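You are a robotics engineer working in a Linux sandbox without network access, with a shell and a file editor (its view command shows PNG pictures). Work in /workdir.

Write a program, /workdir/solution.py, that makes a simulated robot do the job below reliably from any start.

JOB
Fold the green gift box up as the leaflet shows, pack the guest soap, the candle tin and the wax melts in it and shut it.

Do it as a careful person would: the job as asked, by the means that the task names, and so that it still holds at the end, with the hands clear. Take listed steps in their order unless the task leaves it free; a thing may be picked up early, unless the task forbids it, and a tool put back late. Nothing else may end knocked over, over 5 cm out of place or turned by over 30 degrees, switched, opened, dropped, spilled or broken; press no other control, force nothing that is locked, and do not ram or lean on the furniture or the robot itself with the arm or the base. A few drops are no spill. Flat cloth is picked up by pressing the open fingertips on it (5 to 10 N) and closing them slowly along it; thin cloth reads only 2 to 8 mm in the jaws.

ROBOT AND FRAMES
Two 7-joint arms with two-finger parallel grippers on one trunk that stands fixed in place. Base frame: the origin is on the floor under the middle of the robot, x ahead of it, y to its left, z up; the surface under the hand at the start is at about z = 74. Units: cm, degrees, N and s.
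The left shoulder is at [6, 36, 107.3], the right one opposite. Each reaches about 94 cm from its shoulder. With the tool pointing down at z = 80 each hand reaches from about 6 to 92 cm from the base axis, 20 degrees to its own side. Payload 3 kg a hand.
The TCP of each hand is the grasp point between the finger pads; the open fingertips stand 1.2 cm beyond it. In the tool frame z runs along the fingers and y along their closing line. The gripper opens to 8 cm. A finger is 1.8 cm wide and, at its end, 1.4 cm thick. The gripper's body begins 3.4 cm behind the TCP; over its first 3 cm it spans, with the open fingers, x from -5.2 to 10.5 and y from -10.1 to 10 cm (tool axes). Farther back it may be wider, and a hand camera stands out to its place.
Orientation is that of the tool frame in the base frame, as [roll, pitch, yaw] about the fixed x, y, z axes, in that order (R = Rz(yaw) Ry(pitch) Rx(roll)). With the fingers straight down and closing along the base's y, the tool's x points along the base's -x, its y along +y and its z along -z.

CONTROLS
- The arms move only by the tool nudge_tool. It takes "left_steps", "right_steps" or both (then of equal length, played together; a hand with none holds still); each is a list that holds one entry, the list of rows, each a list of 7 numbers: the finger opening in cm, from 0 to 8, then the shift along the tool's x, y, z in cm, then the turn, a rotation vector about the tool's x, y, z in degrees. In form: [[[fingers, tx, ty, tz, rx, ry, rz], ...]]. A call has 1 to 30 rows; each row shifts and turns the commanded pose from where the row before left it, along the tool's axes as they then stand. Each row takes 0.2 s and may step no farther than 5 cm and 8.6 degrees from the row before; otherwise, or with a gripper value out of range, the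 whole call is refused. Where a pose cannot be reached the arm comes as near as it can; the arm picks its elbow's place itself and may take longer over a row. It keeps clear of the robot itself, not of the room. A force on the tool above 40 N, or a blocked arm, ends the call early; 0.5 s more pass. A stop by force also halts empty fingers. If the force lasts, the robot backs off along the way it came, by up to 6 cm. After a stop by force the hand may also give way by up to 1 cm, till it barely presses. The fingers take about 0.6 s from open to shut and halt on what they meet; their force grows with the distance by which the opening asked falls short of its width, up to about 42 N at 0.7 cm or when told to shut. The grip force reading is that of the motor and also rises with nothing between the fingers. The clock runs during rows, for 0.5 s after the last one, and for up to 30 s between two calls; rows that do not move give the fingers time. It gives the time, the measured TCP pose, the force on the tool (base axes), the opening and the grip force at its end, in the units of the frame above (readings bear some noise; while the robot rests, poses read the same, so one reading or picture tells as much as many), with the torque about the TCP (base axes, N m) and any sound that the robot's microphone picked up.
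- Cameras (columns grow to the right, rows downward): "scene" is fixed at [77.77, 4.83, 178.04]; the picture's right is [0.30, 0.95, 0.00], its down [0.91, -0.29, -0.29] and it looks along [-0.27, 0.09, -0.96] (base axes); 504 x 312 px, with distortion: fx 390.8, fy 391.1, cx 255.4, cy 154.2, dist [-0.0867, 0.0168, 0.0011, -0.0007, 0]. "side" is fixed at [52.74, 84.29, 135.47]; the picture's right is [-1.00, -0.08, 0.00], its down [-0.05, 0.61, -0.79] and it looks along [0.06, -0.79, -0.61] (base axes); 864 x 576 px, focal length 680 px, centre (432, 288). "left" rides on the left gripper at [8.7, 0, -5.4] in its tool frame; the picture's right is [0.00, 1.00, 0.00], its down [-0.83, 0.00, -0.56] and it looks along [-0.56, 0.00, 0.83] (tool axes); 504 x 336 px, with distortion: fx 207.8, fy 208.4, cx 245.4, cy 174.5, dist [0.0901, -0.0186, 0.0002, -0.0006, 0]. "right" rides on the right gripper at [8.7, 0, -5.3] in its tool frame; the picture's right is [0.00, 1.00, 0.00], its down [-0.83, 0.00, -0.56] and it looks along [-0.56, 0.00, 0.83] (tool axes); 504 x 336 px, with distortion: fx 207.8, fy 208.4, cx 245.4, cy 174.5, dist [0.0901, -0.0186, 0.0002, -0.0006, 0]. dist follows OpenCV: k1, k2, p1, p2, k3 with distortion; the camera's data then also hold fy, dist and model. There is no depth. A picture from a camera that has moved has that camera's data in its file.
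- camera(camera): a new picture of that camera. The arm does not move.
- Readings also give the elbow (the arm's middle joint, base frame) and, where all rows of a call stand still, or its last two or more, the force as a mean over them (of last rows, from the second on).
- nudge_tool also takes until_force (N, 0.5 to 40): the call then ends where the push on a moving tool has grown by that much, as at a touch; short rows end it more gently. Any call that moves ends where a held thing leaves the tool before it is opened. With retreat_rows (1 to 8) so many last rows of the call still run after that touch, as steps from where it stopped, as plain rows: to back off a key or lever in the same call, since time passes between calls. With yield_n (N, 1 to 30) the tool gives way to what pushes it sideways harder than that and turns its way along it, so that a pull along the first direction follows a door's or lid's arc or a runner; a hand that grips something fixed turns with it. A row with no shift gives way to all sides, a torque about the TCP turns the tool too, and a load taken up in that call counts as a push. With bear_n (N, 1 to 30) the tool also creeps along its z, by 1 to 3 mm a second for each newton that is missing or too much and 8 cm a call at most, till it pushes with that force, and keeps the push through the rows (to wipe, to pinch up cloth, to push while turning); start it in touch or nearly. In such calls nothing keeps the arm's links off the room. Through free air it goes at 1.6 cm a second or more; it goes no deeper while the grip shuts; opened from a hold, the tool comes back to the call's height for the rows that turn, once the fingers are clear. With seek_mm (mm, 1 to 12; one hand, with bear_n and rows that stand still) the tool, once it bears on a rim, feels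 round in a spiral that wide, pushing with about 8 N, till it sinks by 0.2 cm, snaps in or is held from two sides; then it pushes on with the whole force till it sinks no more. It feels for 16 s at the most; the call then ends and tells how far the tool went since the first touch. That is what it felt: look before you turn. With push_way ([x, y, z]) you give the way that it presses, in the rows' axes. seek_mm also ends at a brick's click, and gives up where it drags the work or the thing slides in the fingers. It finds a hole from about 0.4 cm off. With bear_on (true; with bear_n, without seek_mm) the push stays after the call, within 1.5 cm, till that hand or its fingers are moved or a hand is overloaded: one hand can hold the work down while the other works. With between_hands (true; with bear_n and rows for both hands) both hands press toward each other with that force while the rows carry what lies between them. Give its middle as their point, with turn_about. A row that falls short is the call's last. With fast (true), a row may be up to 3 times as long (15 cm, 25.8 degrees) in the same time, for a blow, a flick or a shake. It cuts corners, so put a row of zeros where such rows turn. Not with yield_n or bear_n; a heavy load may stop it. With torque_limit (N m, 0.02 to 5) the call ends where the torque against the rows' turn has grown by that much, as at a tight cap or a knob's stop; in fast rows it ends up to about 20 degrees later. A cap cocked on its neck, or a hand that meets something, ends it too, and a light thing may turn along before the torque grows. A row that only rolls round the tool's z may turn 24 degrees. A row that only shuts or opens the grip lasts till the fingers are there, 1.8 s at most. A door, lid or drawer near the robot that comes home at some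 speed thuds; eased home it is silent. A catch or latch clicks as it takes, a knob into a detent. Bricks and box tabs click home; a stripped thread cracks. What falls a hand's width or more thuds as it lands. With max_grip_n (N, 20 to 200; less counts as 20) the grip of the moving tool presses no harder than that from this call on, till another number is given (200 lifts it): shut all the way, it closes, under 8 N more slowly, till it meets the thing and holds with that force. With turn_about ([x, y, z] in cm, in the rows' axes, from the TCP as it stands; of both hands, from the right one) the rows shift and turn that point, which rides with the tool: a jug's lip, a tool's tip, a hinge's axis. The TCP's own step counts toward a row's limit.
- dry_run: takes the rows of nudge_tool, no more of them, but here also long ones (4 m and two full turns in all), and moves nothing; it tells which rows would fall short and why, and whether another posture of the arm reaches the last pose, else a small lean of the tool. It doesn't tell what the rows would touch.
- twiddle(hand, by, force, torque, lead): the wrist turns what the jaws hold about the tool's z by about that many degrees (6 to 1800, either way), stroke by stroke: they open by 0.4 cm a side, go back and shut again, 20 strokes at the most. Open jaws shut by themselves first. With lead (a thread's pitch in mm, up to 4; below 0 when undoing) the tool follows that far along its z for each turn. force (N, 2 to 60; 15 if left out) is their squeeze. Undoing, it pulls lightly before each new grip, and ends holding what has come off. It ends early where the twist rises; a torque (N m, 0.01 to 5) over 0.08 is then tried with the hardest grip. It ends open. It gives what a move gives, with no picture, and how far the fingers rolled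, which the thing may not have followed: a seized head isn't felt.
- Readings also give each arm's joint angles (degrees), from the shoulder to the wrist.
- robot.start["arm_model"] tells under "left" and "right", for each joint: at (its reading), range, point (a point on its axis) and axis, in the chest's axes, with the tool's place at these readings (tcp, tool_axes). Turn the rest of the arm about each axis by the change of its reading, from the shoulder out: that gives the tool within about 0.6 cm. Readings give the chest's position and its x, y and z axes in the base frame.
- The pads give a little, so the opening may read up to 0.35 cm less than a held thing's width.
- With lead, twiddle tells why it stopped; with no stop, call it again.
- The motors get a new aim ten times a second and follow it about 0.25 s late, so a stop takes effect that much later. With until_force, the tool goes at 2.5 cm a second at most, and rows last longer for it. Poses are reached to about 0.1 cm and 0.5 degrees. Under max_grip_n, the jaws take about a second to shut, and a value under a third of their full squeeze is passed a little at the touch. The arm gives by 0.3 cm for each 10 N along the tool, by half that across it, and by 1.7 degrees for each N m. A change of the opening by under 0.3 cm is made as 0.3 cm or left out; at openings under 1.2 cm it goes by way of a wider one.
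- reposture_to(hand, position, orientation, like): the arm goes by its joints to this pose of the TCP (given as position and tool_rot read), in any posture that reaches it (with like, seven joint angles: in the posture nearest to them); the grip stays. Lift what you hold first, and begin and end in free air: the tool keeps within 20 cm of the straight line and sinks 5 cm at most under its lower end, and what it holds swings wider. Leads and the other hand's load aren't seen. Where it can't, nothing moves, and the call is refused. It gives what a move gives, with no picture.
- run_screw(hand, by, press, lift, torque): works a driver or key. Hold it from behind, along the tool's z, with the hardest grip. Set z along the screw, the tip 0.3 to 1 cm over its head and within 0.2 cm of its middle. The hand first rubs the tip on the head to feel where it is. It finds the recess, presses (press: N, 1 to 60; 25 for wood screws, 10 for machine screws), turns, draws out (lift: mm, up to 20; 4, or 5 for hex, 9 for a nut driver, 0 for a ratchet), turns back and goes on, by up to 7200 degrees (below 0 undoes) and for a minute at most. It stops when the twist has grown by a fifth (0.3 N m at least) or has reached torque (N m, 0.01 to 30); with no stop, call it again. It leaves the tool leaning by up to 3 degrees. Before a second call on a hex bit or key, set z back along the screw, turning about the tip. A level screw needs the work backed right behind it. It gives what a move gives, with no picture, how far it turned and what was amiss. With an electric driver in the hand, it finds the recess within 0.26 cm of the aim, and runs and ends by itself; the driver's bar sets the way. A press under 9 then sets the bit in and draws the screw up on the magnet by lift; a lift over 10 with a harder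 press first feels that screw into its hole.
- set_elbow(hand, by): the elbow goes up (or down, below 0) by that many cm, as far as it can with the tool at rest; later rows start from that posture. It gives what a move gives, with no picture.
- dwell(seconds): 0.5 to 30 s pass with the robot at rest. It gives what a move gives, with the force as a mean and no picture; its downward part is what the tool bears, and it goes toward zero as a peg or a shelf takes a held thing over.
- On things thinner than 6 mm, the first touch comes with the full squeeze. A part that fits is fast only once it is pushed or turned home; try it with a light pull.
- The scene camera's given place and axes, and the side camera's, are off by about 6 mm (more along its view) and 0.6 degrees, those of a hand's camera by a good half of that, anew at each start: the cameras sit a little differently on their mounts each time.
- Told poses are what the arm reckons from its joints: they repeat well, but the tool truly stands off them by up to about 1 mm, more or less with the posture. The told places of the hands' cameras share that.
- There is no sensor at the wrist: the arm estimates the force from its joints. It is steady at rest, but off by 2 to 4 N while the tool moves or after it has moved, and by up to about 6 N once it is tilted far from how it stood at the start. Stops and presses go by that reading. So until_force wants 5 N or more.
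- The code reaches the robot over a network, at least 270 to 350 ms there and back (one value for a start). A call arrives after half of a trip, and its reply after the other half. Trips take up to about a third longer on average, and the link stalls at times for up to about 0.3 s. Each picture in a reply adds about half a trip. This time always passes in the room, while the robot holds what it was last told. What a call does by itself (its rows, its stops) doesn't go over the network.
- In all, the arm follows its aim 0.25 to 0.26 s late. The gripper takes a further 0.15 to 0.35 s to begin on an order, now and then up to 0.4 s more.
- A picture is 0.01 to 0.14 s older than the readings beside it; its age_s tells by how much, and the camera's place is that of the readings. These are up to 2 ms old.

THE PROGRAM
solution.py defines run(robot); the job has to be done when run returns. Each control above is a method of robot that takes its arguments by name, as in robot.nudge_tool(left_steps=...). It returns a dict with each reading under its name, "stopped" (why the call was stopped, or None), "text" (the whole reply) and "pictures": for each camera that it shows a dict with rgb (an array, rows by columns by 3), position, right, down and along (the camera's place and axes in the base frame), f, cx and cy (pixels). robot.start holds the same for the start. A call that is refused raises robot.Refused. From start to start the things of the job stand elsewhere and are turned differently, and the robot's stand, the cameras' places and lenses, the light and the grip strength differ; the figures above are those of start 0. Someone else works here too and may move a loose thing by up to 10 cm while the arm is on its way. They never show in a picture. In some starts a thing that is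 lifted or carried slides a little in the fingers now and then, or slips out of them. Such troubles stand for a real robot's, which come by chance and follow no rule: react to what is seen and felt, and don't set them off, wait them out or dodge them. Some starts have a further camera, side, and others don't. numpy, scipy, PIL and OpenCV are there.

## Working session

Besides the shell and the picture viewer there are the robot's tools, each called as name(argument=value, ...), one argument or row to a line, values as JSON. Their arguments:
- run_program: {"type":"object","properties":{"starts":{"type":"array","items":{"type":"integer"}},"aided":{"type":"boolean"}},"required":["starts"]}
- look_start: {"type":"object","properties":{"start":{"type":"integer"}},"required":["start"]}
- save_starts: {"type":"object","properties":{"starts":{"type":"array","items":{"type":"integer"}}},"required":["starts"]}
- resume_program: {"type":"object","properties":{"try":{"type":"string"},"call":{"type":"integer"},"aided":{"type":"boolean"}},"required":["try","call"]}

Start 0 reads:
clock: 0.0
left_position: [60.77, 23.31, 103.4]
left_tool_rot: [-180.0, 0.0, -180.0]
left_contact_force: [0.0, 0.0, 0.0]
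left_torque: [0.0, 0.0, 0.0]
left_grip_width: 8.02
left_grip_force: 0.1
left_joint angles: [8.5, 4.6, 4.6, 118.5, -0.4, 56.9, 13.3]
left_elbow: [16.49, 33.8, 138.11]
right_position: [62.97, -27.93, 107.45]
right_tool_rot: [-180.0, 0.0, 180.0]
right_contact_force: [0.0, 0.0, 0.0]
right_torque: [0.0, 0.0, 0.0]
right_grip_width: 8.02
right_grip_force: 0.1
right_joint angles: [4.8, 4.6, 3.3, 112.2, -0.3, 63.1, 8.3]
right_elbow: [16.7, -34.6, 138.14]
chest position: [-0.0, 0.01, 107.3]
chest axes: [[1.0, 0.0, 0.0], [0.0, 1.0, 0.0], [0.0, 0.0, 1.0]]
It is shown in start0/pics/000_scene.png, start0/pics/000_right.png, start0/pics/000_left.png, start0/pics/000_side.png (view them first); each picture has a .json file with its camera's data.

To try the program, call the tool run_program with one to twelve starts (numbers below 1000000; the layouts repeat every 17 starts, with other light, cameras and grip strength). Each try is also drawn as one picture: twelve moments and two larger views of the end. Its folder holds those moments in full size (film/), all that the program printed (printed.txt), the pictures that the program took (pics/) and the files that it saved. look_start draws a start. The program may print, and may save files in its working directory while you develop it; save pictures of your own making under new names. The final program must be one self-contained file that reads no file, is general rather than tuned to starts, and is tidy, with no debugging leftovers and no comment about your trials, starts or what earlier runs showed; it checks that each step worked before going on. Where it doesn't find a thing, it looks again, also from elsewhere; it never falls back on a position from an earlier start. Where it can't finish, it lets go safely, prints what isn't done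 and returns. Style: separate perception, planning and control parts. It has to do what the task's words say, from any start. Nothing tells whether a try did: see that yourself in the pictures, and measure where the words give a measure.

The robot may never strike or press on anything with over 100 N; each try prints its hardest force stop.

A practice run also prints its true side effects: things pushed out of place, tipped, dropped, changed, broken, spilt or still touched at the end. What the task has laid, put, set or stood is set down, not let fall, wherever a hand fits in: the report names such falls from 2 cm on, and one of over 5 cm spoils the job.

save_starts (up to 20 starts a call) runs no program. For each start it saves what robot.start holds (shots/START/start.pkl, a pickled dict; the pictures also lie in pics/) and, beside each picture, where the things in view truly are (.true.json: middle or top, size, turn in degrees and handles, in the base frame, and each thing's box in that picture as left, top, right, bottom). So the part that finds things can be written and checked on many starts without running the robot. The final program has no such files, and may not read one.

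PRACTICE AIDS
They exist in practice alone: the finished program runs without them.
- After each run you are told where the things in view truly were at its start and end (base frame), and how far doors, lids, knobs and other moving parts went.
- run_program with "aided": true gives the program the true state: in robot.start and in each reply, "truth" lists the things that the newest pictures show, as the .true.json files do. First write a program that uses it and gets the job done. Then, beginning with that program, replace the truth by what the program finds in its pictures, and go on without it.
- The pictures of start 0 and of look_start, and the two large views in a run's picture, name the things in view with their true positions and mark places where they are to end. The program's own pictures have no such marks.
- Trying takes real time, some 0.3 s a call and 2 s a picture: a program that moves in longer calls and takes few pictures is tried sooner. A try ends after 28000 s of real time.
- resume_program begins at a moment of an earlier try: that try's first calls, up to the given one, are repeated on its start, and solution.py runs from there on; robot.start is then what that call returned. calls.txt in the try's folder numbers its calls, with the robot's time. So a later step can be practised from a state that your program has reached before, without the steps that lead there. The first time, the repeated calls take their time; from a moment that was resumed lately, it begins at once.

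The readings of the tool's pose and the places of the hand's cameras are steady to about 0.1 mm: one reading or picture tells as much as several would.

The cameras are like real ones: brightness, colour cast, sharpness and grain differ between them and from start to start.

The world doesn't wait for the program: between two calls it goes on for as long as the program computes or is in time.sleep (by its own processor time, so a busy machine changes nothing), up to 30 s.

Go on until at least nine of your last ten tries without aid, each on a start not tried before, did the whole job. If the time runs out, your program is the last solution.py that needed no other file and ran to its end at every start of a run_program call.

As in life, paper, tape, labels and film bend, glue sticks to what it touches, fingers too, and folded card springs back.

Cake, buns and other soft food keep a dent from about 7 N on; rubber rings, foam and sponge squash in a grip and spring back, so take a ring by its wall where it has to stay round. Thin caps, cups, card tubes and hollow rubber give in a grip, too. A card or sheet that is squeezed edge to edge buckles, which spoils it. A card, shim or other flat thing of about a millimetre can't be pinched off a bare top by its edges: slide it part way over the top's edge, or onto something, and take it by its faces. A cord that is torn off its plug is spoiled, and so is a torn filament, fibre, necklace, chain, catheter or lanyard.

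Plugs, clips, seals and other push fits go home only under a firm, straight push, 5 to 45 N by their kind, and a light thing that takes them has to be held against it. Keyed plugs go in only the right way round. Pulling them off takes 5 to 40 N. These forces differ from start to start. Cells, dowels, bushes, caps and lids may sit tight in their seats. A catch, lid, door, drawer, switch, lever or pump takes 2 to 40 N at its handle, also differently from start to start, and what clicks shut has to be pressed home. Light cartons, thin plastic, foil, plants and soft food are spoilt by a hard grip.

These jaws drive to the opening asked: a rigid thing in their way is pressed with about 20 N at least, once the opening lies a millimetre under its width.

```bash
cd /workdir; ls -laR . | head -50; cat start0/pics/*.json; nproc; free -g; python3 -c "import sys, cv2, scipy, numpy; print(sys.version, cv2.__version__, scipy.__version__, numpy.__version__)"
```

```text
.:
total 16
drwxr-xr-x  4 agent agent 4096 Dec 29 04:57 .
drwxr-xr-x 22 root  root  4096 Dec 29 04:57 ..
drwxr-xr-x  2 agent agent 4096 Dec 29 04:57 pics
drwxr-xr-x  3 agent agent 4096 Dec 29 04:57 start0

./pics:
total 8
drwxr-xr-x 2 agent agent 4096 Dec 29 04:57 .
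drwxr-xr-x 4 agent agent 4096 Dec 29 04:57 ..

./start0:
total 12
drwxr-xr-x 3 agent agent 4096 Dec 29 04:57 .
drwxr-xr-x 4 agent agent 4096 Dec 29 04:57 ..
drwxr-xr-x 2 agent agent 4096 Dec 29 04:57 pics

./start0/pics:
total 1452
drwxr-xr-x 2 agent agent   4096 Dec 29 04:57 .
drwxr-xr-x 3 agent agent   4096 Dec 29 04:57 ..
-rw-r--r-- 1 agent agent    273 Jan  1  1970 000_left.json
-rw-r--r-- 1 agent agent 238197 Jan  1  1970 000_left.png
-rw-r--r-- 1 agent agent    272 Jan  1  1970 000_right.json
-rw-r--r-- 1 agent agent 242348 Jan  1  1970 000_right.png
-rw-r--r-- 1 agent agent    271 Jan  1  1970 000_scene.json
-rw-r--r-- 1 agent agent 279020 Jan  1  1970 000_scene.png
-rw-r--r-- 1 agent agent    196 Jan  1  1970 000_side.json
-rw-r--r-- 1 agent agent 689664 Jan  1  1970 000_side.png
{"position": [52.13, 23.21, 108.62], "right": [0.0007, 1.0, -0.0014], "down": [0.8272, 0.0002, 0.5619], "along": [0.5619, -0.0016, -0.8272], "f": 207.8, "cx": 245.4, "cy": 174.5, "fy": 208.4, "dist": [0.0901, -0.0186, 0.0002, -0.0006, 0], "model": "radial", "age_s": 0.033}{"position": [54.37, -27.97, 112.77], "right": [0.0006, 1.0, -0.0015], "down": [0.8271, 0.0004, 0.562], "along": [0.562, -0.0016, -0.8271], "f": 207.8, "cx": 245.4, "cy": 174.5, "fy": 208.4, "dist": [0.0901, -0.0186, 0.0002, -0.0006, 0], "model": "radial", "age_s": 0.055}{"position": [77.77, 4.83, 178.04], "right": [0.3031, 0.953, 0.0], "down": [0.9127, -0.2903, -0.2875], "along": [-0.2739, 0.0871, -0.9578], "f": 390.8, "cx": 255.4, "cy": 154.2, "fy": 391.1, "dist": [-0.0867, 0.0168, 0.0011, -0.0007, 0], "model": "radial", "age_s": 0.08}{"position": [52.74, 84.29, 135.47], "right": [-0.9967, -0.0806, 0.0], "down": [-0.0489, 0.6051, -0.7946], "along": [0.0641, -0.792, -0.6071], "f": 680.1, "cx": 432.0, "cy": 288.0, "age_s":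 0.037}2
               total        used        free      shared  buff/cache   available
Mem:               3           0           3           0           0           3
Swap:              0           0           0
3.13.15 (main, Aug  5 2026, 12:25:43) [GCC 15.3.0] 4.12.0 1.16.1 2.3.5
```

View /workdir/start0/pics/000_scene.png

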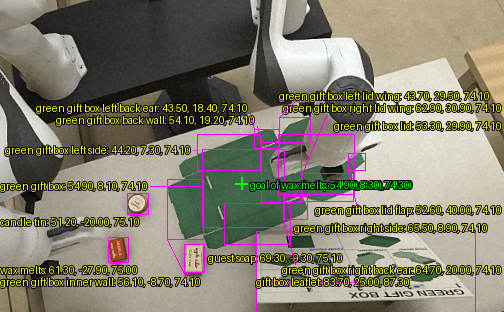

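View /workdir/start0/pics/000_side.png

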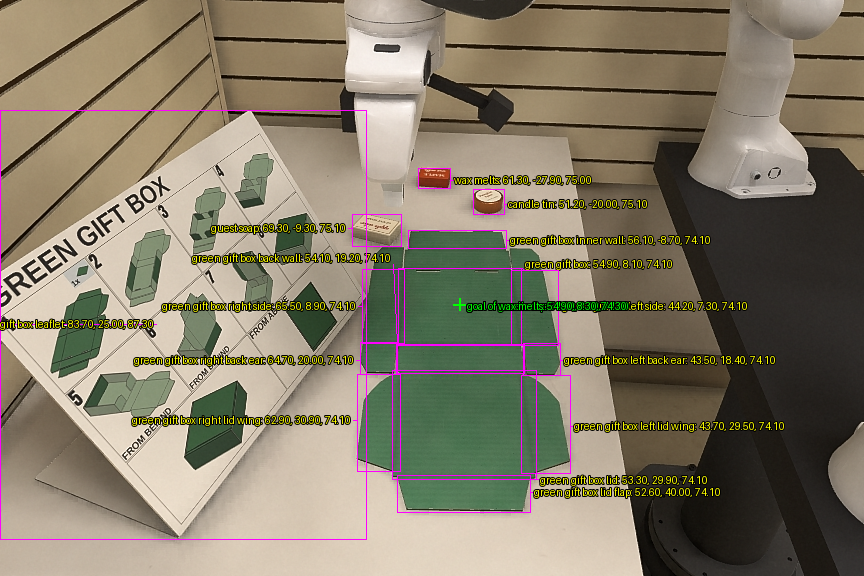

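View /workdir/start0/pics/000_left.png

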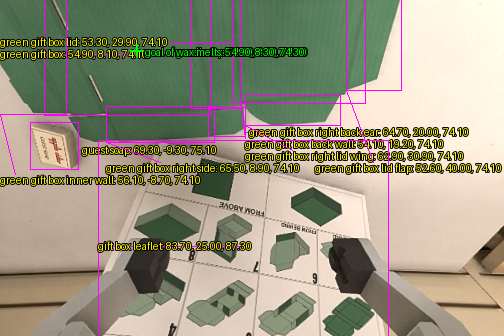

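View /workdir/start0/pics/000_right.png

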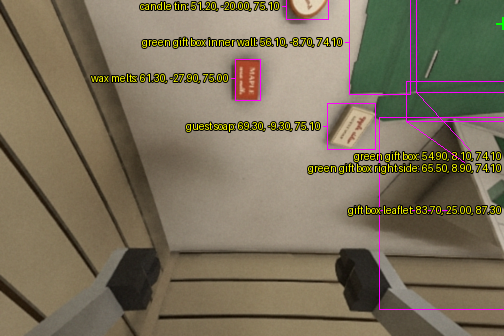

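save_starts(
  starts=[0,1,2,3,4,5,6,7,8,9,10,11,12,13,14,15,16],
)

```text
shots/0: start.pkl, pics/000_scene.true.json, pics/000_right.true.json, pics/000_left.true.json, pics/000_side.true.json
shots/1: start.pkl, pics/000_scene.true.json, pics/000_right.true.json, pics/000_left.true.json, pics/000_side.true.json
shots/2: start.pkl, pics/000_scene.true.json, pics/000_right.true.json, pics/000_left.true.json, pics/000_side.true.json
shots/3: start.pkl, pics/000_scene.true.json, pics/000_right.true.json, pics/000_left.true.json, pics/000_side.true.json
shots/4: start.pkl, pics/000_scene.true.json, pics/000_right.true.json, pics/000_left.true.json, pics/000_side.true.json
shots/5: start.pkl, pics/000_scene.true.json, pics/000_right.true.json, pics/000_left.true.json, pics/000_side.true.json
shots/6: start.pkl, pics/000_scene.true.json, pics/000_right.true.json, pics/000_left.true.json, pics/000_side.true.json
shots/7: start.pkl, pics/000_scene.true.json, pics/000_right.true.json, pics/000_left.true.json, pics/000_side.true.json
shots/8: start.pkl, pics/000_scene.true.json, pics/000_right.true.json, pics/000_left.true.json, pics/000_side.true.json
shots/9: start.pkl, pics/000_scene.true.json, pics/000_right.true.json, pics/000_left.true.json, pics/000_side.true.json
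shots/10: start.pkl, pics/000_scene.true.json, pics/000_right.true.json, pics/000_left.true.json, pics/000_side.true.json
shots/11: start.pkl, pics/000_scene.true.json, pics/000_right.true.json, pics/000_left.true.json, pics/000_side.true.json
shots/12: start.pkl, pics/000_scene.true.json, pics/000_right.true.json, pics/000_left.true.json, pics/000_side.true.json
shots/13: start.pkl, pics/000_scene.true.json, pics/000_right.true.json, pics/000_left.true.json, pics/000_side.true.json
shots/14: start.pkl, pics/000_scene.true.json, pics/000_right.true.json, pics/000_left.true.json, pics/000_side.true.json
shots/15: start.pkl, pics/000_scene.true.json, pics/000_right.true.json, pics/000_left.true.json, pics/000_side.true.json
shots/16: start.pkl, pics/000_scene.true.json, pics/000_right.true.json, pics/000_left.true.json, pics/000_side.true.json
```

```bash
cd /workdir; ls shots/0/pics; python3 -c "
import json,pickle
for c in ['scene','side']:
  d=json.load(open(f'shots/0/pics/000_{c}.true.json'))
  print(type(d))
  for t in (d if isinstance(d,list) else d.items()): print(t)
s=pickle.load(open('shots/0/start.pkl','rb'))
for k,v in s.items():
  if k!='pictures': print(k,':',v)
print({k:{a:(b.shape if a=='rgb' else b) for a,b in v.items()} for k,v in s['pictures'].items()})
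"
```

```text
000_left.json
000_left.png
000_left.true.json
000_right.json
000_right.png
000_right.true.json
000_scene.json
000_scene.png
000_scene.true.json
000_side.json
000_side.png
000_side.true.json
<class 'dict'>
('time_s', 0.0)
('things', [{'name': 'green gift box', 'centre': [54.9, 8.1, 74.1], 'size': [16.3, 17.3, 0.3], 'yaw': 4.0, 'tilt': 0, 'foot_top_z': [74.0, 74.3], 'box': [202, 149, 284, 227]}, {'name': 'guest soap', 'centre': [69.3, -9.3, 75.1], 'size': [7.0, 4.6, 2.2], 'yaw': -18.0, 'tilt': 0, 'foot_top_z': [74.0, 76.2], 'box': [184, 244, 204, 272]}, {'name': 'green gift box inside', 'top': [54.9, 8.3, 74.3], 'size': [13.6, 13.6], 'yaw': 4.0}, {'name': 'candle tin', 'centre': [51.2, -20.0, 75.1], 'size': [5.2, 5.2, 2.2], 'yaw': -138.0, 'tilt': 0, 'foot_top_z': [74.0, 76.2], 'box': [127, 193, 148, 214]}, {'name': 'wax melts', 'centre': [61.3, -27.9, 75.0], 'size': [5.6, 3.8, 2.0], 'yaw': -2.0, 'tilt': 0, 'foot_top_z': [74.0, 76.0], 'box': [108, 237, 128, 262]}, {'name': 'green gift box right back ear', 'centre': [64.7, 20.0, 74.1], 'handles': [[64.1, 22.1, 74.1]], 'moves': 'turns', 'axis': [1.0, 0.07, 0.0], 'pivot': [65.0, 17.2, 74.1], 'now': 0.0, 'shut_open': [90.0, 0.0], 'box': [283, 196, 307, 219]}, {'name': 'green gift box back wall', 'centre': [54.1, 19.2, 74.1], 'moves': 'turns', 'axis': [1.0, 0.07, 0.0], 'pivot': [54.3, 16.7, 74.1], 'now': -0.0, 'shut_open': [90.0, 0.0], 'box': [261, 142, 301, 202]}, {'name': 'green gift box right lid wing', 'centre': [62.9, 30.9, 74.1], 'handles': [[64.3, 32.1, 74.1]], 'moves': 'turns', 'axis': [0.07, -1.0, 0.0], 'pivot': [61.0, 30.4, 74.1], 'now': 0.0, 'shut_open': [90.0, 0.0], 'box': [302, 173, 353, 201]}, {'name': 'gift box leaflet', 'centre': [83.7, 25.0, 87.3], 'size': [42.0, 19.3, 26.5], 'yaw': -107.0, 'tilt':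 0, 'foot_top_z': [74.0, 100.5], 'box': [256, 231, 475, 312]}, {'name': 'green gift box lid', 'centre': [53.3, 29.9, 74.1], 'moves': 'turns', 'axis': [1.0, 0.07, 0.0], 'pivot': [53.9, 21.7, 74.1], 'now': 0.0, 'shut_open': [90.0, 0.0], 'box': [278, 134, 354, 194]}, {'name': 'green gift box right side', 'centre': [65.5, 8.9, 74.1], 'moves': 'turns', 'axis': [0.07, -1.0, 0.0], 'pivot': [63.0, 8.7, 74.1], 'now': -0.0, 'shut_open': [90.0, 0.0], 'box': [224, 203, 290, 244]}, {'name': 'green gift box left back ear', 'centre': [43.5, 18.4, 74.1], 'handles': [[44.3, 20.6, 74.1]], 'moves': 'turns', 'axis': [1.0, 0.07, 0.0], 'pivot': [43.6, 15.6, 74.1], 'now': 0.0, 'shut_open': [90.0, 0.0], 'box': [254, 129, 279, 148]}, {'name': 'green gift box left lid wing', 'centre': [43.7, 29.5, 74.1], 'handles': [[42.1, 30.5, 74.1]], 'moves': 'turns', 'axis': [-0.07, 1.0, 0.0], 'pivot': [45.6, 29.3, 74.1], 'now': 0.0, 'shut_open': [90.0, 0.0], 'box': [279, 117, 310, 143]}, {'name': 'green gift box lid flap', 'centre': [52.6, 40.0, 74.1], 'handles': [[52.5, 41.4, 74.1]], 'moves': 'turns', 'axis': [1.0, 0.07, 0.0], 'pivot': [52.7, 38.0, 74.1], 'now': 0.0, 'shut_open': [90.0, 0.0], 'box': [348, 153, 365, 170]}, {'name': 'green gift box left side', 'centre': [44.2, 7.3, 74.1], 'moves': 'turns', 'axis': [-0.07, 1.0, 0.0], 'pivot': [46.8, 7.5, 74.1], 'now': -0.0, 'shut_open': [90.0, 0.0], 'box': [197, 134, 260, 170]}, {'name': 'green gift box inner wall', 'centre': [56.1, -8.7, 74.1], 'handles': [[56.2, -10.3, 74.1]], 'moves': 'turns', 'axis': [-1.0, -0.07, 0.0], 'pivot': [55.9, -6.2, 74.1], 'now': 0.0, 'shut_open': [90.0, 0.0], 'box': [167, 179, 203, 239]}])
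<class 'dict'>
('time_s', 0.0)
('things', [{'name': 'green gift box', 'centre': [54.9, 8.1, 74.1], 'size': [16.3, 17.3, 0.3], 'yaw': 4.0, 'tilt': 0, 'foot_top_z': [74.0, 74.3], 'box': [398, 268, 521, 345]}, {'name': 'guest soap', 'centre': [69.3, -9.3, 75.1], 'size': [7.0, 4.6, 2.2], 'yaw': -18.0, 'tilt': 0, 'foot_top_z': [74.0, 76.2], 'box': [352, 214, 401, 246]}, {'name': 'green gift box inside', 'top': [54.9, 8.3, 74.3], 'size': [13.6, 13.6], 'yaw': 4.0}, {'name': 'candle tin', 'centre': [51.2, -20.0, 75.1], 'size': [5.2, 5.2, 2.2], 'yaw': -138.0, 'tilt': 0, 'foot_top_z': [74.0, 76.2], 'box': [473, 189, 504, 214]}, {'name': 'wax melts', 'centre': [61.3, -27.9, 75.0], 'size': [5.6, 3.8, 2.0], 'yaw': -2.0, 'tilt': 0, 'foot_top_z': [74.0, 76.0], 'box': [418, 168, 450, 188]}, {'name': 'green gift box right back ear', 'centre': [64.7, 20.0, 74.1], 'handles': [[64.1, 22.1, 74.1]], 'moves': 'turns', 'axis': [1.0, 0.07, 0.0], 'pivot': [65.0, 17.2, 74.1], 'now': 0.0, 'shut_open': [90.0, 0.0], 'box': [360, 342, 396, 374]}, {'name': 'green gift box back wall', 'centre': [54.1, 19.2, 74.1], 'moves': 'turns', 'axis': [1.0, 0.07, 0.0], 'pivot': [54.3, 16.7, 74.1], 'now': -0.0, 'shut_open': [90.0, 0.0], 'box': [397, 344, 524, 373]}, {'name': 'green gift box right lid wing', 'centre': [62.9, 30.9, 74.1], 'handles': [[64.3, 32.1, 74.1]], 'moves': 'turns', 'axis': [0.07, -1.0, 0.0], 'pivot': [61.0, 30.4, 74.1], 'now': 0.0, 'shut_open': [90.0, 0.0], 'box': [357, 374, 400, 471]}, {'name': 'gift box leaflet', 'centre': [83.7, 25.0, 87.3], 'size': [42.0, 19.3, 26.5], 'yaw': -107.0, 'tilt': 0, 'foot_top_z': [74.0, 100.5], 'box': [0, 110, 366, 539]}, {'name': 'green gift box lid', 'centre': [53.3, 29.9, 74.1], 'moves': 'turns', 'axis': [1.0, 0.07, 0.0], 'pivot': [53.9, 21.7, 74.1], 'now': 0.0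, 'shut_open': [90.0, 0.0], 'box': [392, 370, 536, 479]}, {'name': 'green gift box right side', 'centre': [65.5, 8.9, 74.1], 'moves': 'turns', 'axis': [0.07, -1.0, 0.0], 'pivot': [63.0, 8.7, 74.1], 'now': -0.0, 'shut_open': [90.0, 0.0], 'box': [362, 269, 404, 343]}, {'name': 'green gift box left back ear', 'centre': [43.5, 18.4, 74.1], 'handles': [[44.3, 20.6, 74.1]], 'moves': 'turns', 'axis': [1.0, 0.07, 0.0], 'pivot': [43.6, 15.6, 74.1], 'now': 0.0, 'shut_open': [90.0, 0.0], 'box': [523, 343, 560, 375]}, {'name': 'green gift box left lid wing', 'centre': [43.7, 29.5, 74.1], 'handles': [[42.1, 30.5, 74.1]], 'moves': 'turns', 'axis': [-0.07, 1.0, 0.0], 'pivot': [45.6, 29.3, 74.1], 'now': 0.0, 'shut_open': [90.0, 0.0], 'box': [521, 375, 570, 473]}, {'name': 'green gift box lid flap', 'centre': [52.6, 40.0, 74.1], 'handles': [[52.5, 41.4, 74.1]], 'moves': 'turns', 'axis': [1.0, 0.07, 0.0], 'pivot': [52.7, 38.0, 74.1], 'now': 0.0, 'shut_open': [90.0, 0.0], 'box': [397, 475, 530, 512]}, {'name': 'green gift box left side', 'centre': [44.2, 7.3, 74.1], 'moves': 'turns', 'axis': [-0.07, 1.0, 0.0], 'pivot': [46.8, 7.5, 74.1], 'now': -0.0, 'shut_open': [90.0, 0.0], 'box': [511, 270, 558, 345]}, {'name': 'green gift box inner wall', 'centre': [56.1, -8.7, 74.1], 'handles': [[56.2, -10.3, 74.1]], 'moves': 'turns', 'axis': [-1.0, -0.07, 0.0], 'pivot': [55.9, -6.2, 74.1], 'now': 0.0, 'shut_open': [90.0, 0.0], 'box': [408, 230, 506, 248]}])
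stopped : None
text : clock: 0.0
left_position: [60.77, 23.31, 103.4]
left_tool_rot: [-180.0, 0.0, -180.0]
left_contact_force: [0.0, 0.0, 0.0]
left_torque: [0.0, 0.0, 0.0]
left_grip_width: 8.02
left_grip_force: 0.1
left_joint angles: [8.5, 4.6, 4.6, 118.5, -0.4, 56.9, 13.3]
left_elbow: [16.49, 33.8, 138.11]
right_position: [62.97, -27.93, 107.45]
right_tool_rot: [-180.0, 0.0, 180.0]
right_contact_force: [0.0, 0.0, 0.0]
right_torque: [0.0, 0.0, 0.0]
right_grip_width: 8.02
right_grip_force: 0.1
right_joint angles: [4.8, 4.6, 3.3, 112.2, -0.3, 63.1, 8.3]
right_elbow: [16.7, -34.6, 138.14]
chest position: [-0.0, 0.01, 107.3]
chest axes: [[1.0, 0.0, 0.0], [0.0, 1.0, 0.0], [0.0, 0.0, 1.0]]
clock : 0.0
left_position : [60.77, 23.31, 103.4]
left_tool_rot : [-180.0, 0.0, -180.0]
left_contact_force : [0.0, 0.0, 0.0]
left_torque : [0.0, 0.0, 0.0]
left_grip_width : 8.02
left_grip_force : 0.1
left_joint angles : [8.5, 4.6, 4.6, 118.5, -0.4, 56.9, 13.3]
left_elbow : [16.49, 33.8, 138.11]
right_position : [62.97, -27.93, 107.45]
right_tool_rot : [-180.0, 0.0, 180.0]
right_contact_force : [0.0, 0.0, 0.0]
right_torque : [0.0, 0.0, 0.0]
right_grip_width : 8.02
right_grip_force : 0.1
right_joint angles : [4.8, 4.6, 3.3, 112.2, -0.3, 63.1, 8.3]
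right_elbow : [16.7, -34.6, 138.14]
chest position : [-0.0, 0.01, 107.3]
chest axes : [[1.0, 0.0, 0.0], [0.0, 1.0, 0.0], [0.0, 0.0, 1.0]]
arm_model : {'left': {'at': [8.54, 4.6, 4.59, 118.5, -0.44, 56.93, 13.34], 'range': [[-164.0, 164.0], [-99.0, 99.0], [-164.0, 164.0], [6.0, 174.0], [-164.0, 164.0], [-33.0, 179.0], [-209.0, 119.0]], 'point': [[6.0, 36.0, 0.0], [6.0, 36.0, 0.0], [8.5, 35.62, 31.5], [16.51, 33.75, 30.84], [52.21, 25.34, 16.79], [52.21, 25.34, 16.79], [60.77, 23.31, 6.09]], 'axis': [[0.0, 0.0, -1.0], [0.1485, 0.9889, 0.0], [-0.0792, 0.0119, -0.9968], [0.2269, 0.9739, -0.0064], [-0.8153, 0.1935, 0.5458], [0.2309, 0.973, 0.0], [0.0001, 0.0, 1.0]], 'slides': [False, False, False, False, False, False, False], 'tcp': [60.77, 23.31, -3.91], 'tool_axes': [[-1.0, 0.0001, 0.0001], [0.0001, 1.0, 0.0], [-0.0001, 0.0, -1.0]]}, 'right': {'at': [4.82, 4.61, 3.33, 112.25, -0.31, 63.12, 8.29], 'range': [[-164.0, 164.0], [-99.0, 99.0], [-164.0, 164.0], [6.0, 174.0], [-164.0, 164.0], [-33.0, 179.0], [-209.0, 119.0]], 'point': [[6.0, -36.0, 0.0], [6.0, -36.0, 0.0], [8.53, -35.79, 31.5], [16.67, -34.62, 30.84], [54.27, -29.19, 20.85], [54.27, -29.19, 20.85], [62.98, -27.93, 10.16]], 'axis': [[0.0, 0.0, 1.0], [-0.084, 0.9965, 0.0], [0.0801, 0.0068, 0.9968], [-0.1416, 0.9899, 0.0047], [0.8829, 0.1284, -0.4517], [-0.144, 0.9896, -0.0001], [0.0005, 0.0, -1.0]], 'slides': [False, False, False, False, False, False, False], 'tcp': [62.99, -27.93, 0.16], 'tool_axes': [[-1.0, 0.0002, -0.0005], [0.0002, 1.0, 0.0], [0.0005, 0.0, -1.0]]}}
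{'scene': {'position': array([ 77.77,   4.83, 178.04]), 'right': array([0.3031, 0.953 , 0.    ]), 'down': array([ 0.9127, -0.2903, -0.2875]), 'along': array([-0.2739,  0.0871, -0.9578]), 'f': 390.8, 'cx': 255.4, 'cy': 154.2, 'fy': 391.1, 'dist': array([-0.0867,  0.0168,  0.0011, -0.0007,  0.    ]), 'model': 'radial', 'age_s': 0.08, 'rgb': (312, 504, 3)}, 'right': {'position': array([ 54.37, -27.97, 112.77]), 'right': array([ 6.0e-04,  1.0e+00, -1.5e-03]), 'down': array([8.271e-01, 4.000e-04, 5.620e-01]), 'along': array([ 0.562 , -0.0016, -0.8271]), 'f': 207.8, 'cx': 245.4, 'cy': 174.5, 'fy': 208.4, 'dist': array([ 0.0901, -0.0186,  0.0002, -0.0006,  0.    ]), 'model': 'radial', 'age_s': 0.055, 'rgb': (336, 504, 3)}, 'left': {'position': array([ 52.13,  23.21, 108.62]), 'right': array([ 7.0e-04,  1.0e+00, -1.4e-03]), 'down': array([8.272e-01, 2.000e-04, 5.619e-01]), 'along': array([ 0.5619, -0.0016, -0.8272]), 'f': 207.8, 'cx': 245.4, 'cy': 174.5, 'fy': 208.4, 'dist': array([ 0.0901, -0.0186,  0.0002, -0.0006,  0.    ]), 'model': 'radial', 'age_s': 0.033, 'rgb': (336, 504, 3)}, 'side': {'position': array([ 52.74,  84.29, 135.47]), 'right': array([-0.9967, -0.0806,  0.    ]), 'down': array([-0.0489,  0.6051, -0.7946]), 'along': array([ 0.0641, -0.792 , -0.6071]), 'f': 680.1, 'cx': 432.0, 'cy': 288.0, 'age_s': 0.037, 'rgb': (576, 864, 3)}}
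```

```bash
cd /workdir; mkdir -p v; python3 -c "
import json,pickle,cv2,numpy as np
for i in range(17):
  th={}
  for c in ['scene','side','left','right']:
    for t in json.load(open(f'shots/{i}/pics/000_{c}.true.json'))['things']: th[t['name']]=t
  s=pickle.load(open(f'shots/{i}/start.pkl','rb'))
  print(i, s['left_position'], s['right_position'], s['chest position'], s['pictures']['scene']['position'], s['pictures']['side']['position'])
  for n in th:
    if 'size' in th[n] and 'centre' in th[n]: print('    ',n,th[n]['centre'],th[n]['size'],th[n]['yaw'])
ims=[cv2.imread(f'shots/{i}/pics/000_scene.png') for i in range(17)]
ims.append(ims[0]*0)
cv2.imwrite('v/a.png',np.vstack([np.hstack(ims[r*3:r*3+3]) for r in range(3)]))
cv2.imwrite('v/b.png',np.vstack([np.hstack(ims[9+r*3:9+r*3+3]) for r in range(3)]))
im=cv2.imread('shots/0/pics/000_side.png')
cv2.imwrite('v/c.png',cv2.resize(im[100:550,0:380],None,fx=3,fy=3,interpolation=cv2.INTER_CUBIC))
cv2.imwrite('v/d.png',cv2.resize(im[200:550,330:600],None,fx=4,fy=4,interpolation=cv2.INTER_CUBIC))
"
```

```text
0 [60.77, 23.31, 103.4] [62.97, -27.93, 107.45] [-0.0, 0.01, 107.3] [ 77.77   4.83 178.04] [ 52.74  84.29 135.47]
     green gift box [54.9, 8.1, 74.1] [16.3, 17.3, 0.3] 4.0
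     guest soap [69.3, -9.3, 75.1] [7.0, 4.6, 2.2] -18.0
     candle tin [51.2, -20.0, 75.1] [5.2, 5.2, 2.2] -138.0
     wax melts [61.3, -27.9, 75.0] [5.6, 3.8, 2.0] -2.0
     gift box leaflet [83.7, 25.0, 87.3] [42.0, 19.3, 26.5] -107.0
1 [56.06, 15.39, 103.12] [47.08, -24.72, 101.22] [-0.01, 0.02, 107.29] [ -0.4    8.68 206.24] [100.46  29.26 160.84]
     green gift box [57.3, 4.2, 74.1] [16.3, 17.3, 0.3] -13.0
     guest soap [42.4, -15.7, 75.1] [7.0, 4.6, 2.2] 46.0
     candle tin [71.3, -14.5, 75.1] [5.2, 5.2, 2.2] -150.0
     wax melts [74.8, -27.8, 75.0] [5.6, 3.8, 2.0] -30.0
2 [66.66, 19.44, 101.68] [54.77, -25.43, 97.92] [0.01, -0.01, 107.3] [ 34.56   2.45 181.06] [ 17.    73.21 150.01]
     green gift box [59.5, 12.6, 74.1] [16.3, 17.3, 0.3] 3.0
     guest soap [42.4, -18.4, 75.1] [7.0, 4.6, 2.2] 120.0
     candle tin [62.8, -14.6, 75.1] [5.2, 5.2, 2.2] -151.0
     wax melts [51.4, -16.1, 75.0] [5.6, 3.8, 2.0] -30.0
     gift box leaflet [83.5, 23.8, 87.3] [42.0, 19.3, 26.5] -78.0
3 [57.84, 16.42, 100.71] [54.28, -31.22, 99.45] [-0.0, 0.02, 107.31] [ 45.52 -24.37 181.61] [ 10.66  69.18 139.7 ]
     green gift box [65.1, 7.7, 74.1] [16.3, 17.3, 0.3] -12.0
     guest soap [53.3, -17.6, 75.1] [7.0, 4.6, 2.2] -57.0
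     candle tin [53.4, -33.8, 75.1] [5.2, 5.2, 2.2] 172.0
     wax melts [63.9, -21.4, 75.0] [5.6, 3.8, 2.0] -1.0
4 [48.23, 5.25, 101.24] [37.97, -36.93, 107.22] [0.02, -0.02, 107.33] [ 15.72 -15.98 172.33] [ 15.36  58.12 148.81]
     green gift box [54.5, 0.8, 74.1] [16.3, 17.3, 0.3] 12.0
     guest soap [65.5, -22.6, 75.1] [7.0, 4.6, 2.2] 70.0
     candle tin [38.8, -33.0, 75.1] [5.2, 5.2, 2.2] -41.0
     wax melts [53.4, -25.1, 75.0] [5.6, 3.8, 2.0] -3.0
5 [68.14, 15.3, 102.4] [57.01, -30.96, 107.26] [0.0, 0.01, 107.29] [ 44.77  -4.51 177.51] [ 24.85  73.68 137.85]
     green gift box [51.4, 7.3, 74.1] [16.3, 17.3, 0.3] -8.0
     guest soap [45.3, -17.0, 75.1] [7.0, 4.6, 2.2] 158.0
     candle tin [72.0, -13.7, 75.1] [5.2, 5.2, 2.2] -35.0
     wax melts [63.1, -20.7, 75.0] [5.6, 3.8, 2.0] 165.0
     gift box leaflet [91.6, 12.2, 87.3] [42.0, 19.3, 26.5] -81.0
6 [61.01, 3.48, 102.79] [48.81, -49.71, 100.5] [0.0, -0.0, 107.32] [ 15.36  -3.32 217.75] [ 38.52  64.73 150.85]
     green gift box [58.0, -5.0, 74.1] [16.3, 17.3, 0.3] -2.0
     guest soap [44.0, -22.3, 75.1] [7.0, 4.6, 2.2] -26.0
     candle tin [64.4, -35.8, 75.1] [5.2, 5.2, 2.2] -15.0
     wax melts [46.7, -32.6, 75.0] [5.6, 3.8, 2.0] 111.0
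     gift box leaflet [89.5, 11.9, 87.3] [42.0, 19.3, 26.5] -103.0
7 [52.34, 18.81, 104.81] [44.95, -24.9, 100.6] [-0.01, -0.0, 107.31] [ 83.33  16.67 173.72] [ -2.08 158.9  229.03]
     green gift box [60.3, 12.1, 74.1] [16.3, 17.3, 0.3] 7.0
     guest soap [62.8, -20.6, 75.1] [7.0, 4.6, 2.2] 101.0
     candle tin [75.5, -21.7, 75.1] [5.2, 5.2, 2.2] 33.0
     wax melts [78.4, -7.5, 75.0] [5.6, 3.8, 2.0] -159.0
8 [64.31, 27.03, 107.93] [56.58, -32.42, 103.37] [-0.0, -0.02, 107.3] [ 42.82 -10.51 178.24] [ 14.84  64.71 144.81]
     green gift box [61.9, 11.9, 74.1] [16.3, 17.3, 0.3] -6.0
     guest soap [81.9, -11.3, 75.1] [7.0, 4.6, 2.2] 96.0
     candle tin [52.3, -14.1, 75.1] [5.2, 5.2, 2.2] -71.0
     wax melts [67.1, -20.7, 75.0] [5.6, 3.8, 2.0] -128.0
9 [52.93, 15.37, 100.58] [59.68, -29.48, 107.91] [0.01, -0.02, 107.32] [ 71.87  26.33 181.42] [-10.02  93.58 152.38]
     green gift box [66.3, 14.7, 74.1] [16.3, 17.3, 0.3] 2.0
     guest soap [59.3, -25.4, 75.1] [7.0, 4.6, 2.2] 88.0
     candle tin [70.5, -18.2, 75.1] [5.2, 5.2, 2.2] -165.0
     wax melts [66.9, -28.1, 75.0] [5.6, 3.8, 2.0] -27.0
10 [54.78, 14.7, 97.82] [56.78, -31.97, 103.33] [0.02, -0.01, 107.29] [ 87.81   3.05 172.26] [ 14.19  57.48 145.44]
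     green gift box [68.9, 3.2, 74.1] [16.3, 17.3, 0.3] 11.0
     guest soap [51.8, -21.4, 75.1] [7.0, 4.6, 2.2] -78.0
     candle tin [48.3, -0.5, 75.1] [5.2, 5.2, 2.2] -100.0
     wax melts [65.7, -23.7, 75.0] [5.6, 3.8, 2.0] 92.0
11 [50.84, 20.2, 101.78] [57.35, -26.91, 103.36] [0.0, -0.01, 107.29] [ 83.41  10.61 177.41] [ 17.01 106.18 153.29]
     green gift box [58.8, 12.3, 74.1] [16.3, 17.3, 0.3] -12.0
     guest soap [70.3, -26.5, 75.1] [7.0, 4.6, 2.2] -64.0
     candle tin [83.9, -8.1, 75.1] [5.2, 5.2, 2.2] 136.0
     wax melts [74.0, -11.0, 75.0] [5.6, 3.8, 2.0] 165.0
12 [58.82, 20.39, 100.53] [53.43, -21.51, 100.23] [0.01, -0.01, 107.3] [ 23.05  -4.55 175.4 ] [-12.49 103.48 151.56]
     green gift box [58.4, 11.4, 74.1] [16.3, 17.3, 0.3] 7.0
     guest soap [60.3, -15.7, 75.1] [7.0, 4.6, 2.2] 165.0
     candle tin [43.3, -11.2, 75.1] [5.2, 5.2, 2.2] 161.0
     wax melts [35.9, -9.2, 75.0] [5.6, 3.8, 2.0] 106.0
13 [50.88, 15.75, 107.62] [55.56, -30.77, 102.0] [-0.01, 0.01, 107.29] [ 19.05  -3.61 213.54] [ 26.11  92.06 181.54]
     green gift box [46.4, 10.0, 74.1] [16.3, 17.3, 0.3] -7.0
     guest soap [43.7, -23.3, 75.1] [7.0, 4.6, 2.2] 124.0
     candle tin [57.9, -13.5, 75.1] [5.2, 5.2, 2.2] 131.0
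     wax melts [70.6, -15.6, 75.0] [5.6, 3.8, 2.0] 172.0
14 [48.22, 5.53, 102.33] [46.86, -27.83, 103.18] [-0.01, -0.0, 107.31] [ 81.68  19.92 167.99] [ 19.21  50.6  146.7 ]
     green gift box [57.9, -1.8, 74.1] [16.3, 17.3, 0.3] 8.0
     guest soap [73.3, -24.1, 75.1] [7.0, 4.6, 2.2] -170.0
     candle tin [46.3, -23.3, 75.1] [5.2, 5.2, 2.2] -152.0
     wax melts [58.0, -31.9, 75.0] [5.6, 3.8, 2.0] 76.0
15 [55.86, 24.97, 102.83] [56.52, -27.01, 99.33] [0.01, 0.0, 107.3] [ 50.54 -22.44 181.73] [ -3.99  97.85 157.64]
     green gift box [72.4, 14.4, 74.1] [16.3, 17.3, 0.3] -7.0
     guest soap [53.7, -16.2, 75.1] [7.0, 4.6, 2.2] -103.0
     candle tin [54.6, -32.6, 75.1] [5.2, 5.2, 2.2] 14.0
     wax melts [79.8, -17.2, 75.0] [5.6, 3.8, 2.0] -90.0
16 [52.62, 11.49, 107.64] [48.42, -37.61, 106.65] [-0.02, 0.01, 107.32] [ 59.54 -29.76 182.25] [ 19.58  53.69 157.24]
     green gift box [64.9, 9.3, 74.1] [16.3, 17.3, 0.3] -25.0
     guest soap [62.9, -27.1, 75.1] [7.0, 4.6, 2.2] -127.0
     candle tin [89.0, -27.6, 75.1] [5.2, 5.2, 2.2] -88.0
     wax melts [61.6, -40.0, 75.0] [5.6, 3.8, 2.0] 161.0
```

View /workdir/v/a.png

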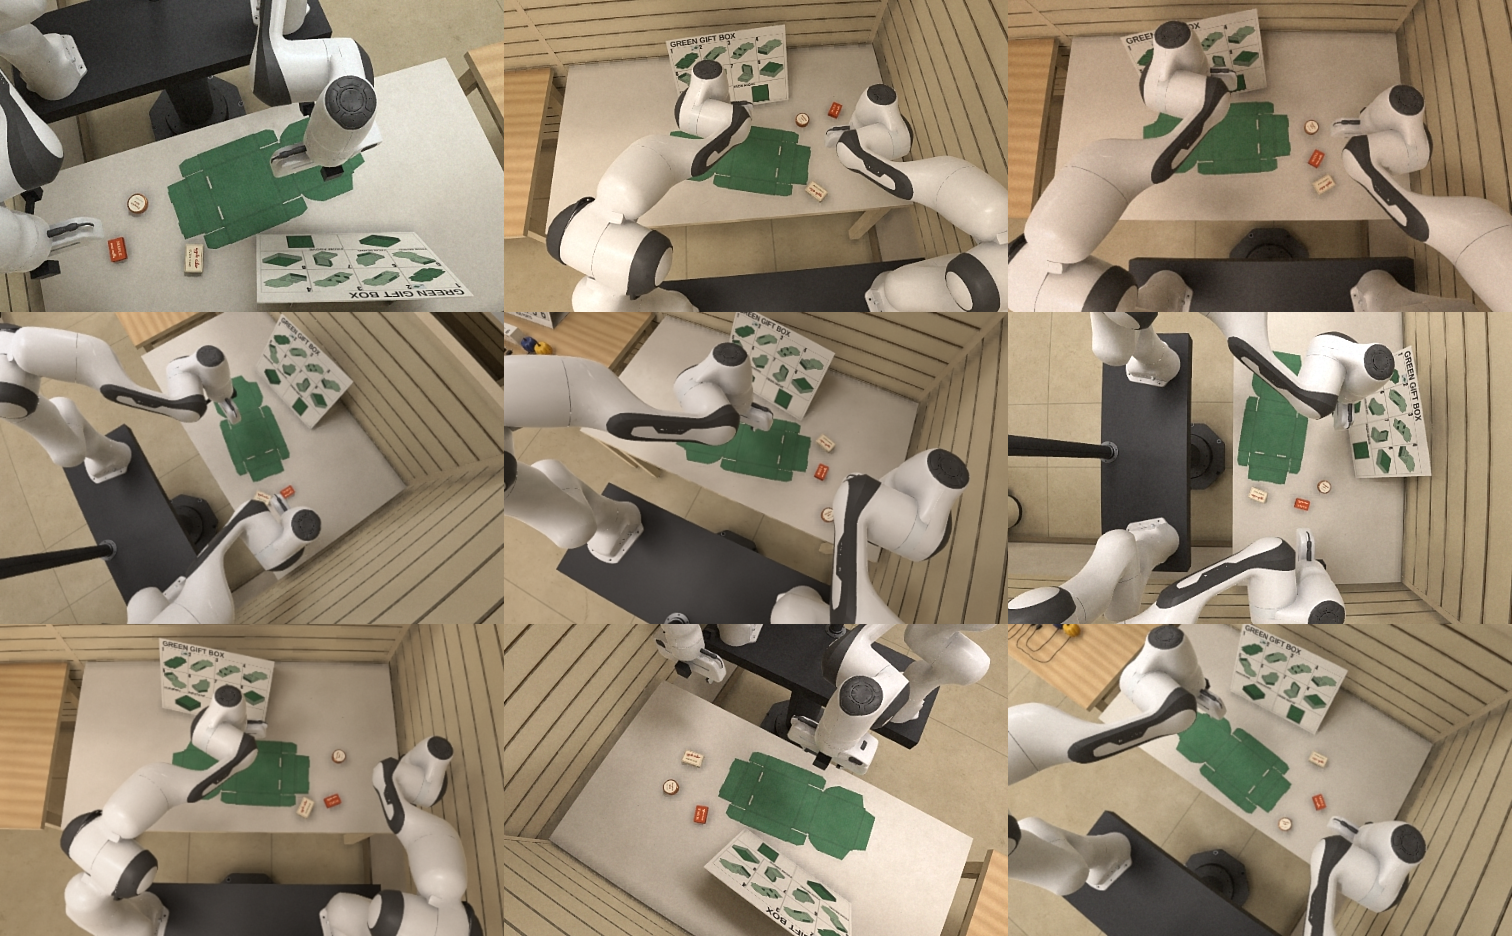

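View /workdir/v/c.png

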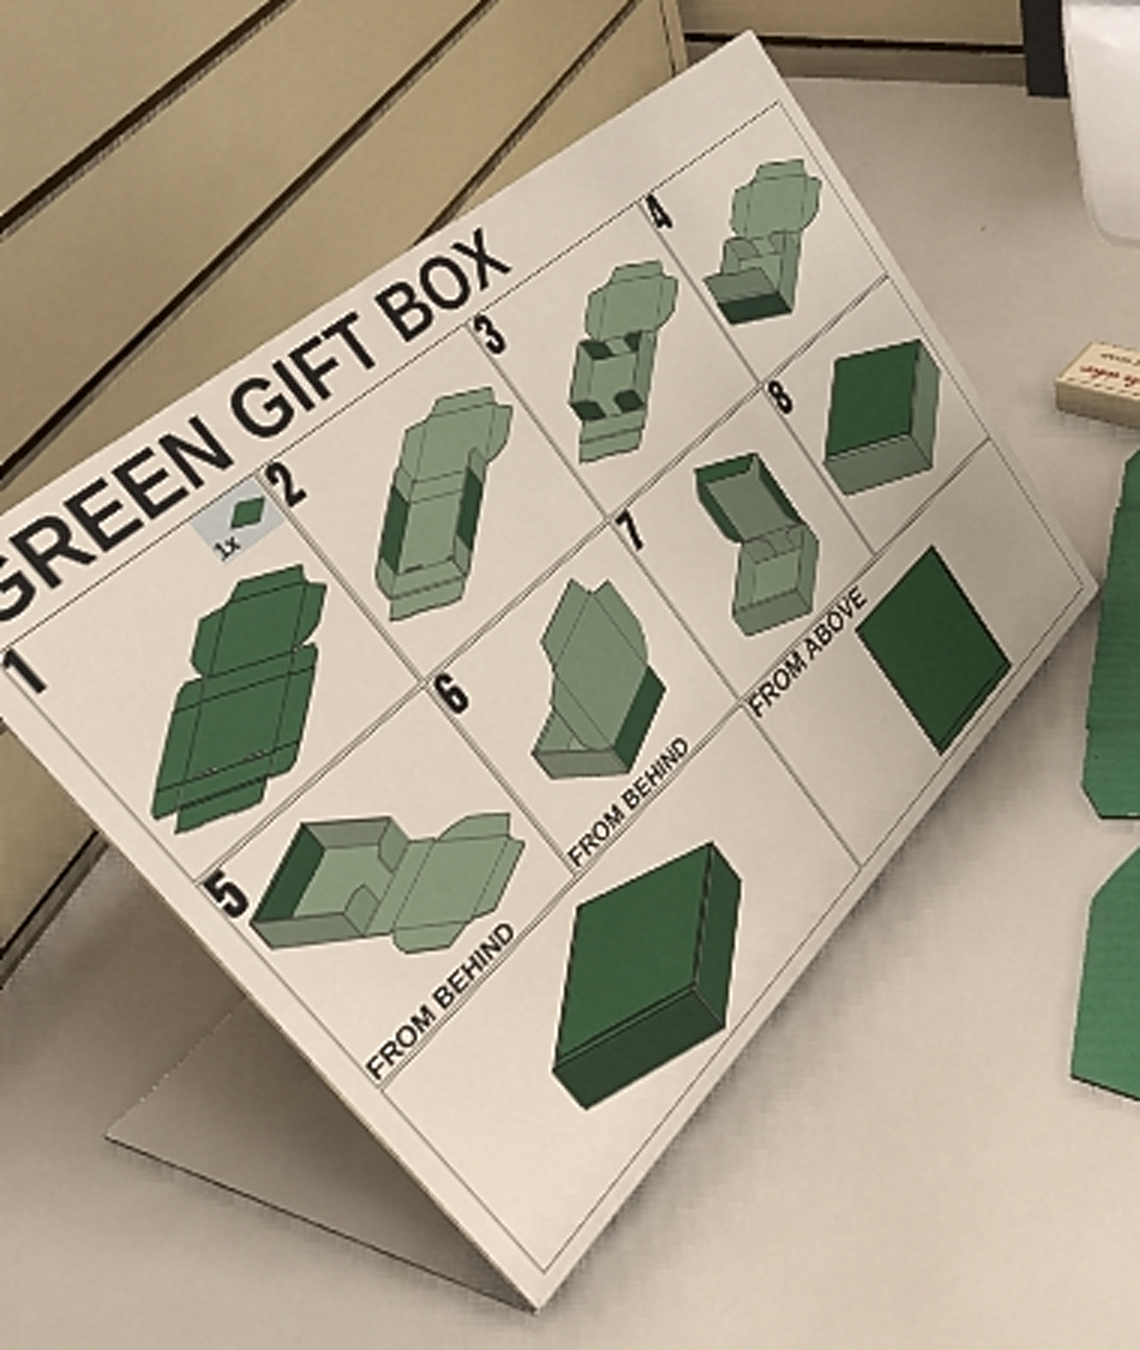

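View /workdir/v/d.png

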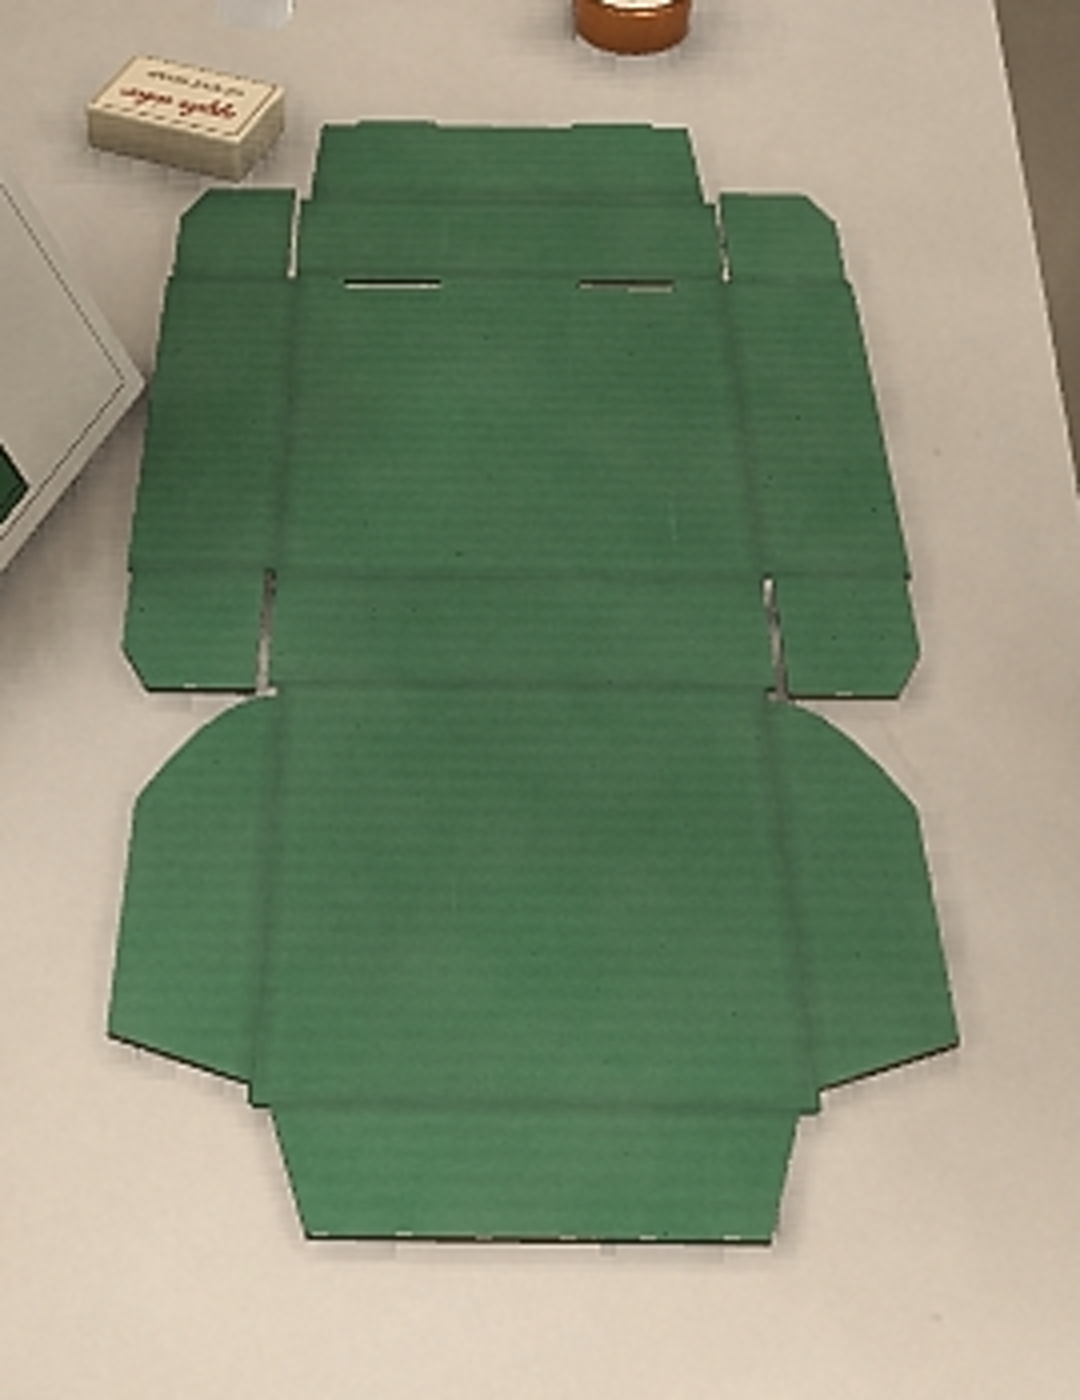

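```bash
cd /workdir; python3 -c "
import json,pickle,cv2,numpy as np
ims=[cv2.resize(cv2.imread(f'shots/{i}/pics/000_side.png'),(504,336),interpolation=cv2.INTER_AREA) for i in range(17)]
ims.append(ims[0]*0)
cv2.imwrite('v/a.png',np.vstack([np.hstack(ims[r*3:r*3+3]) for r in range(3)]))
cv2.imwrite('v/c.png',np.vstack([np.hstack(ims[9+r*3:9+r*3+3]) for r in range(3)]))
"
```

```text
(no output)
```

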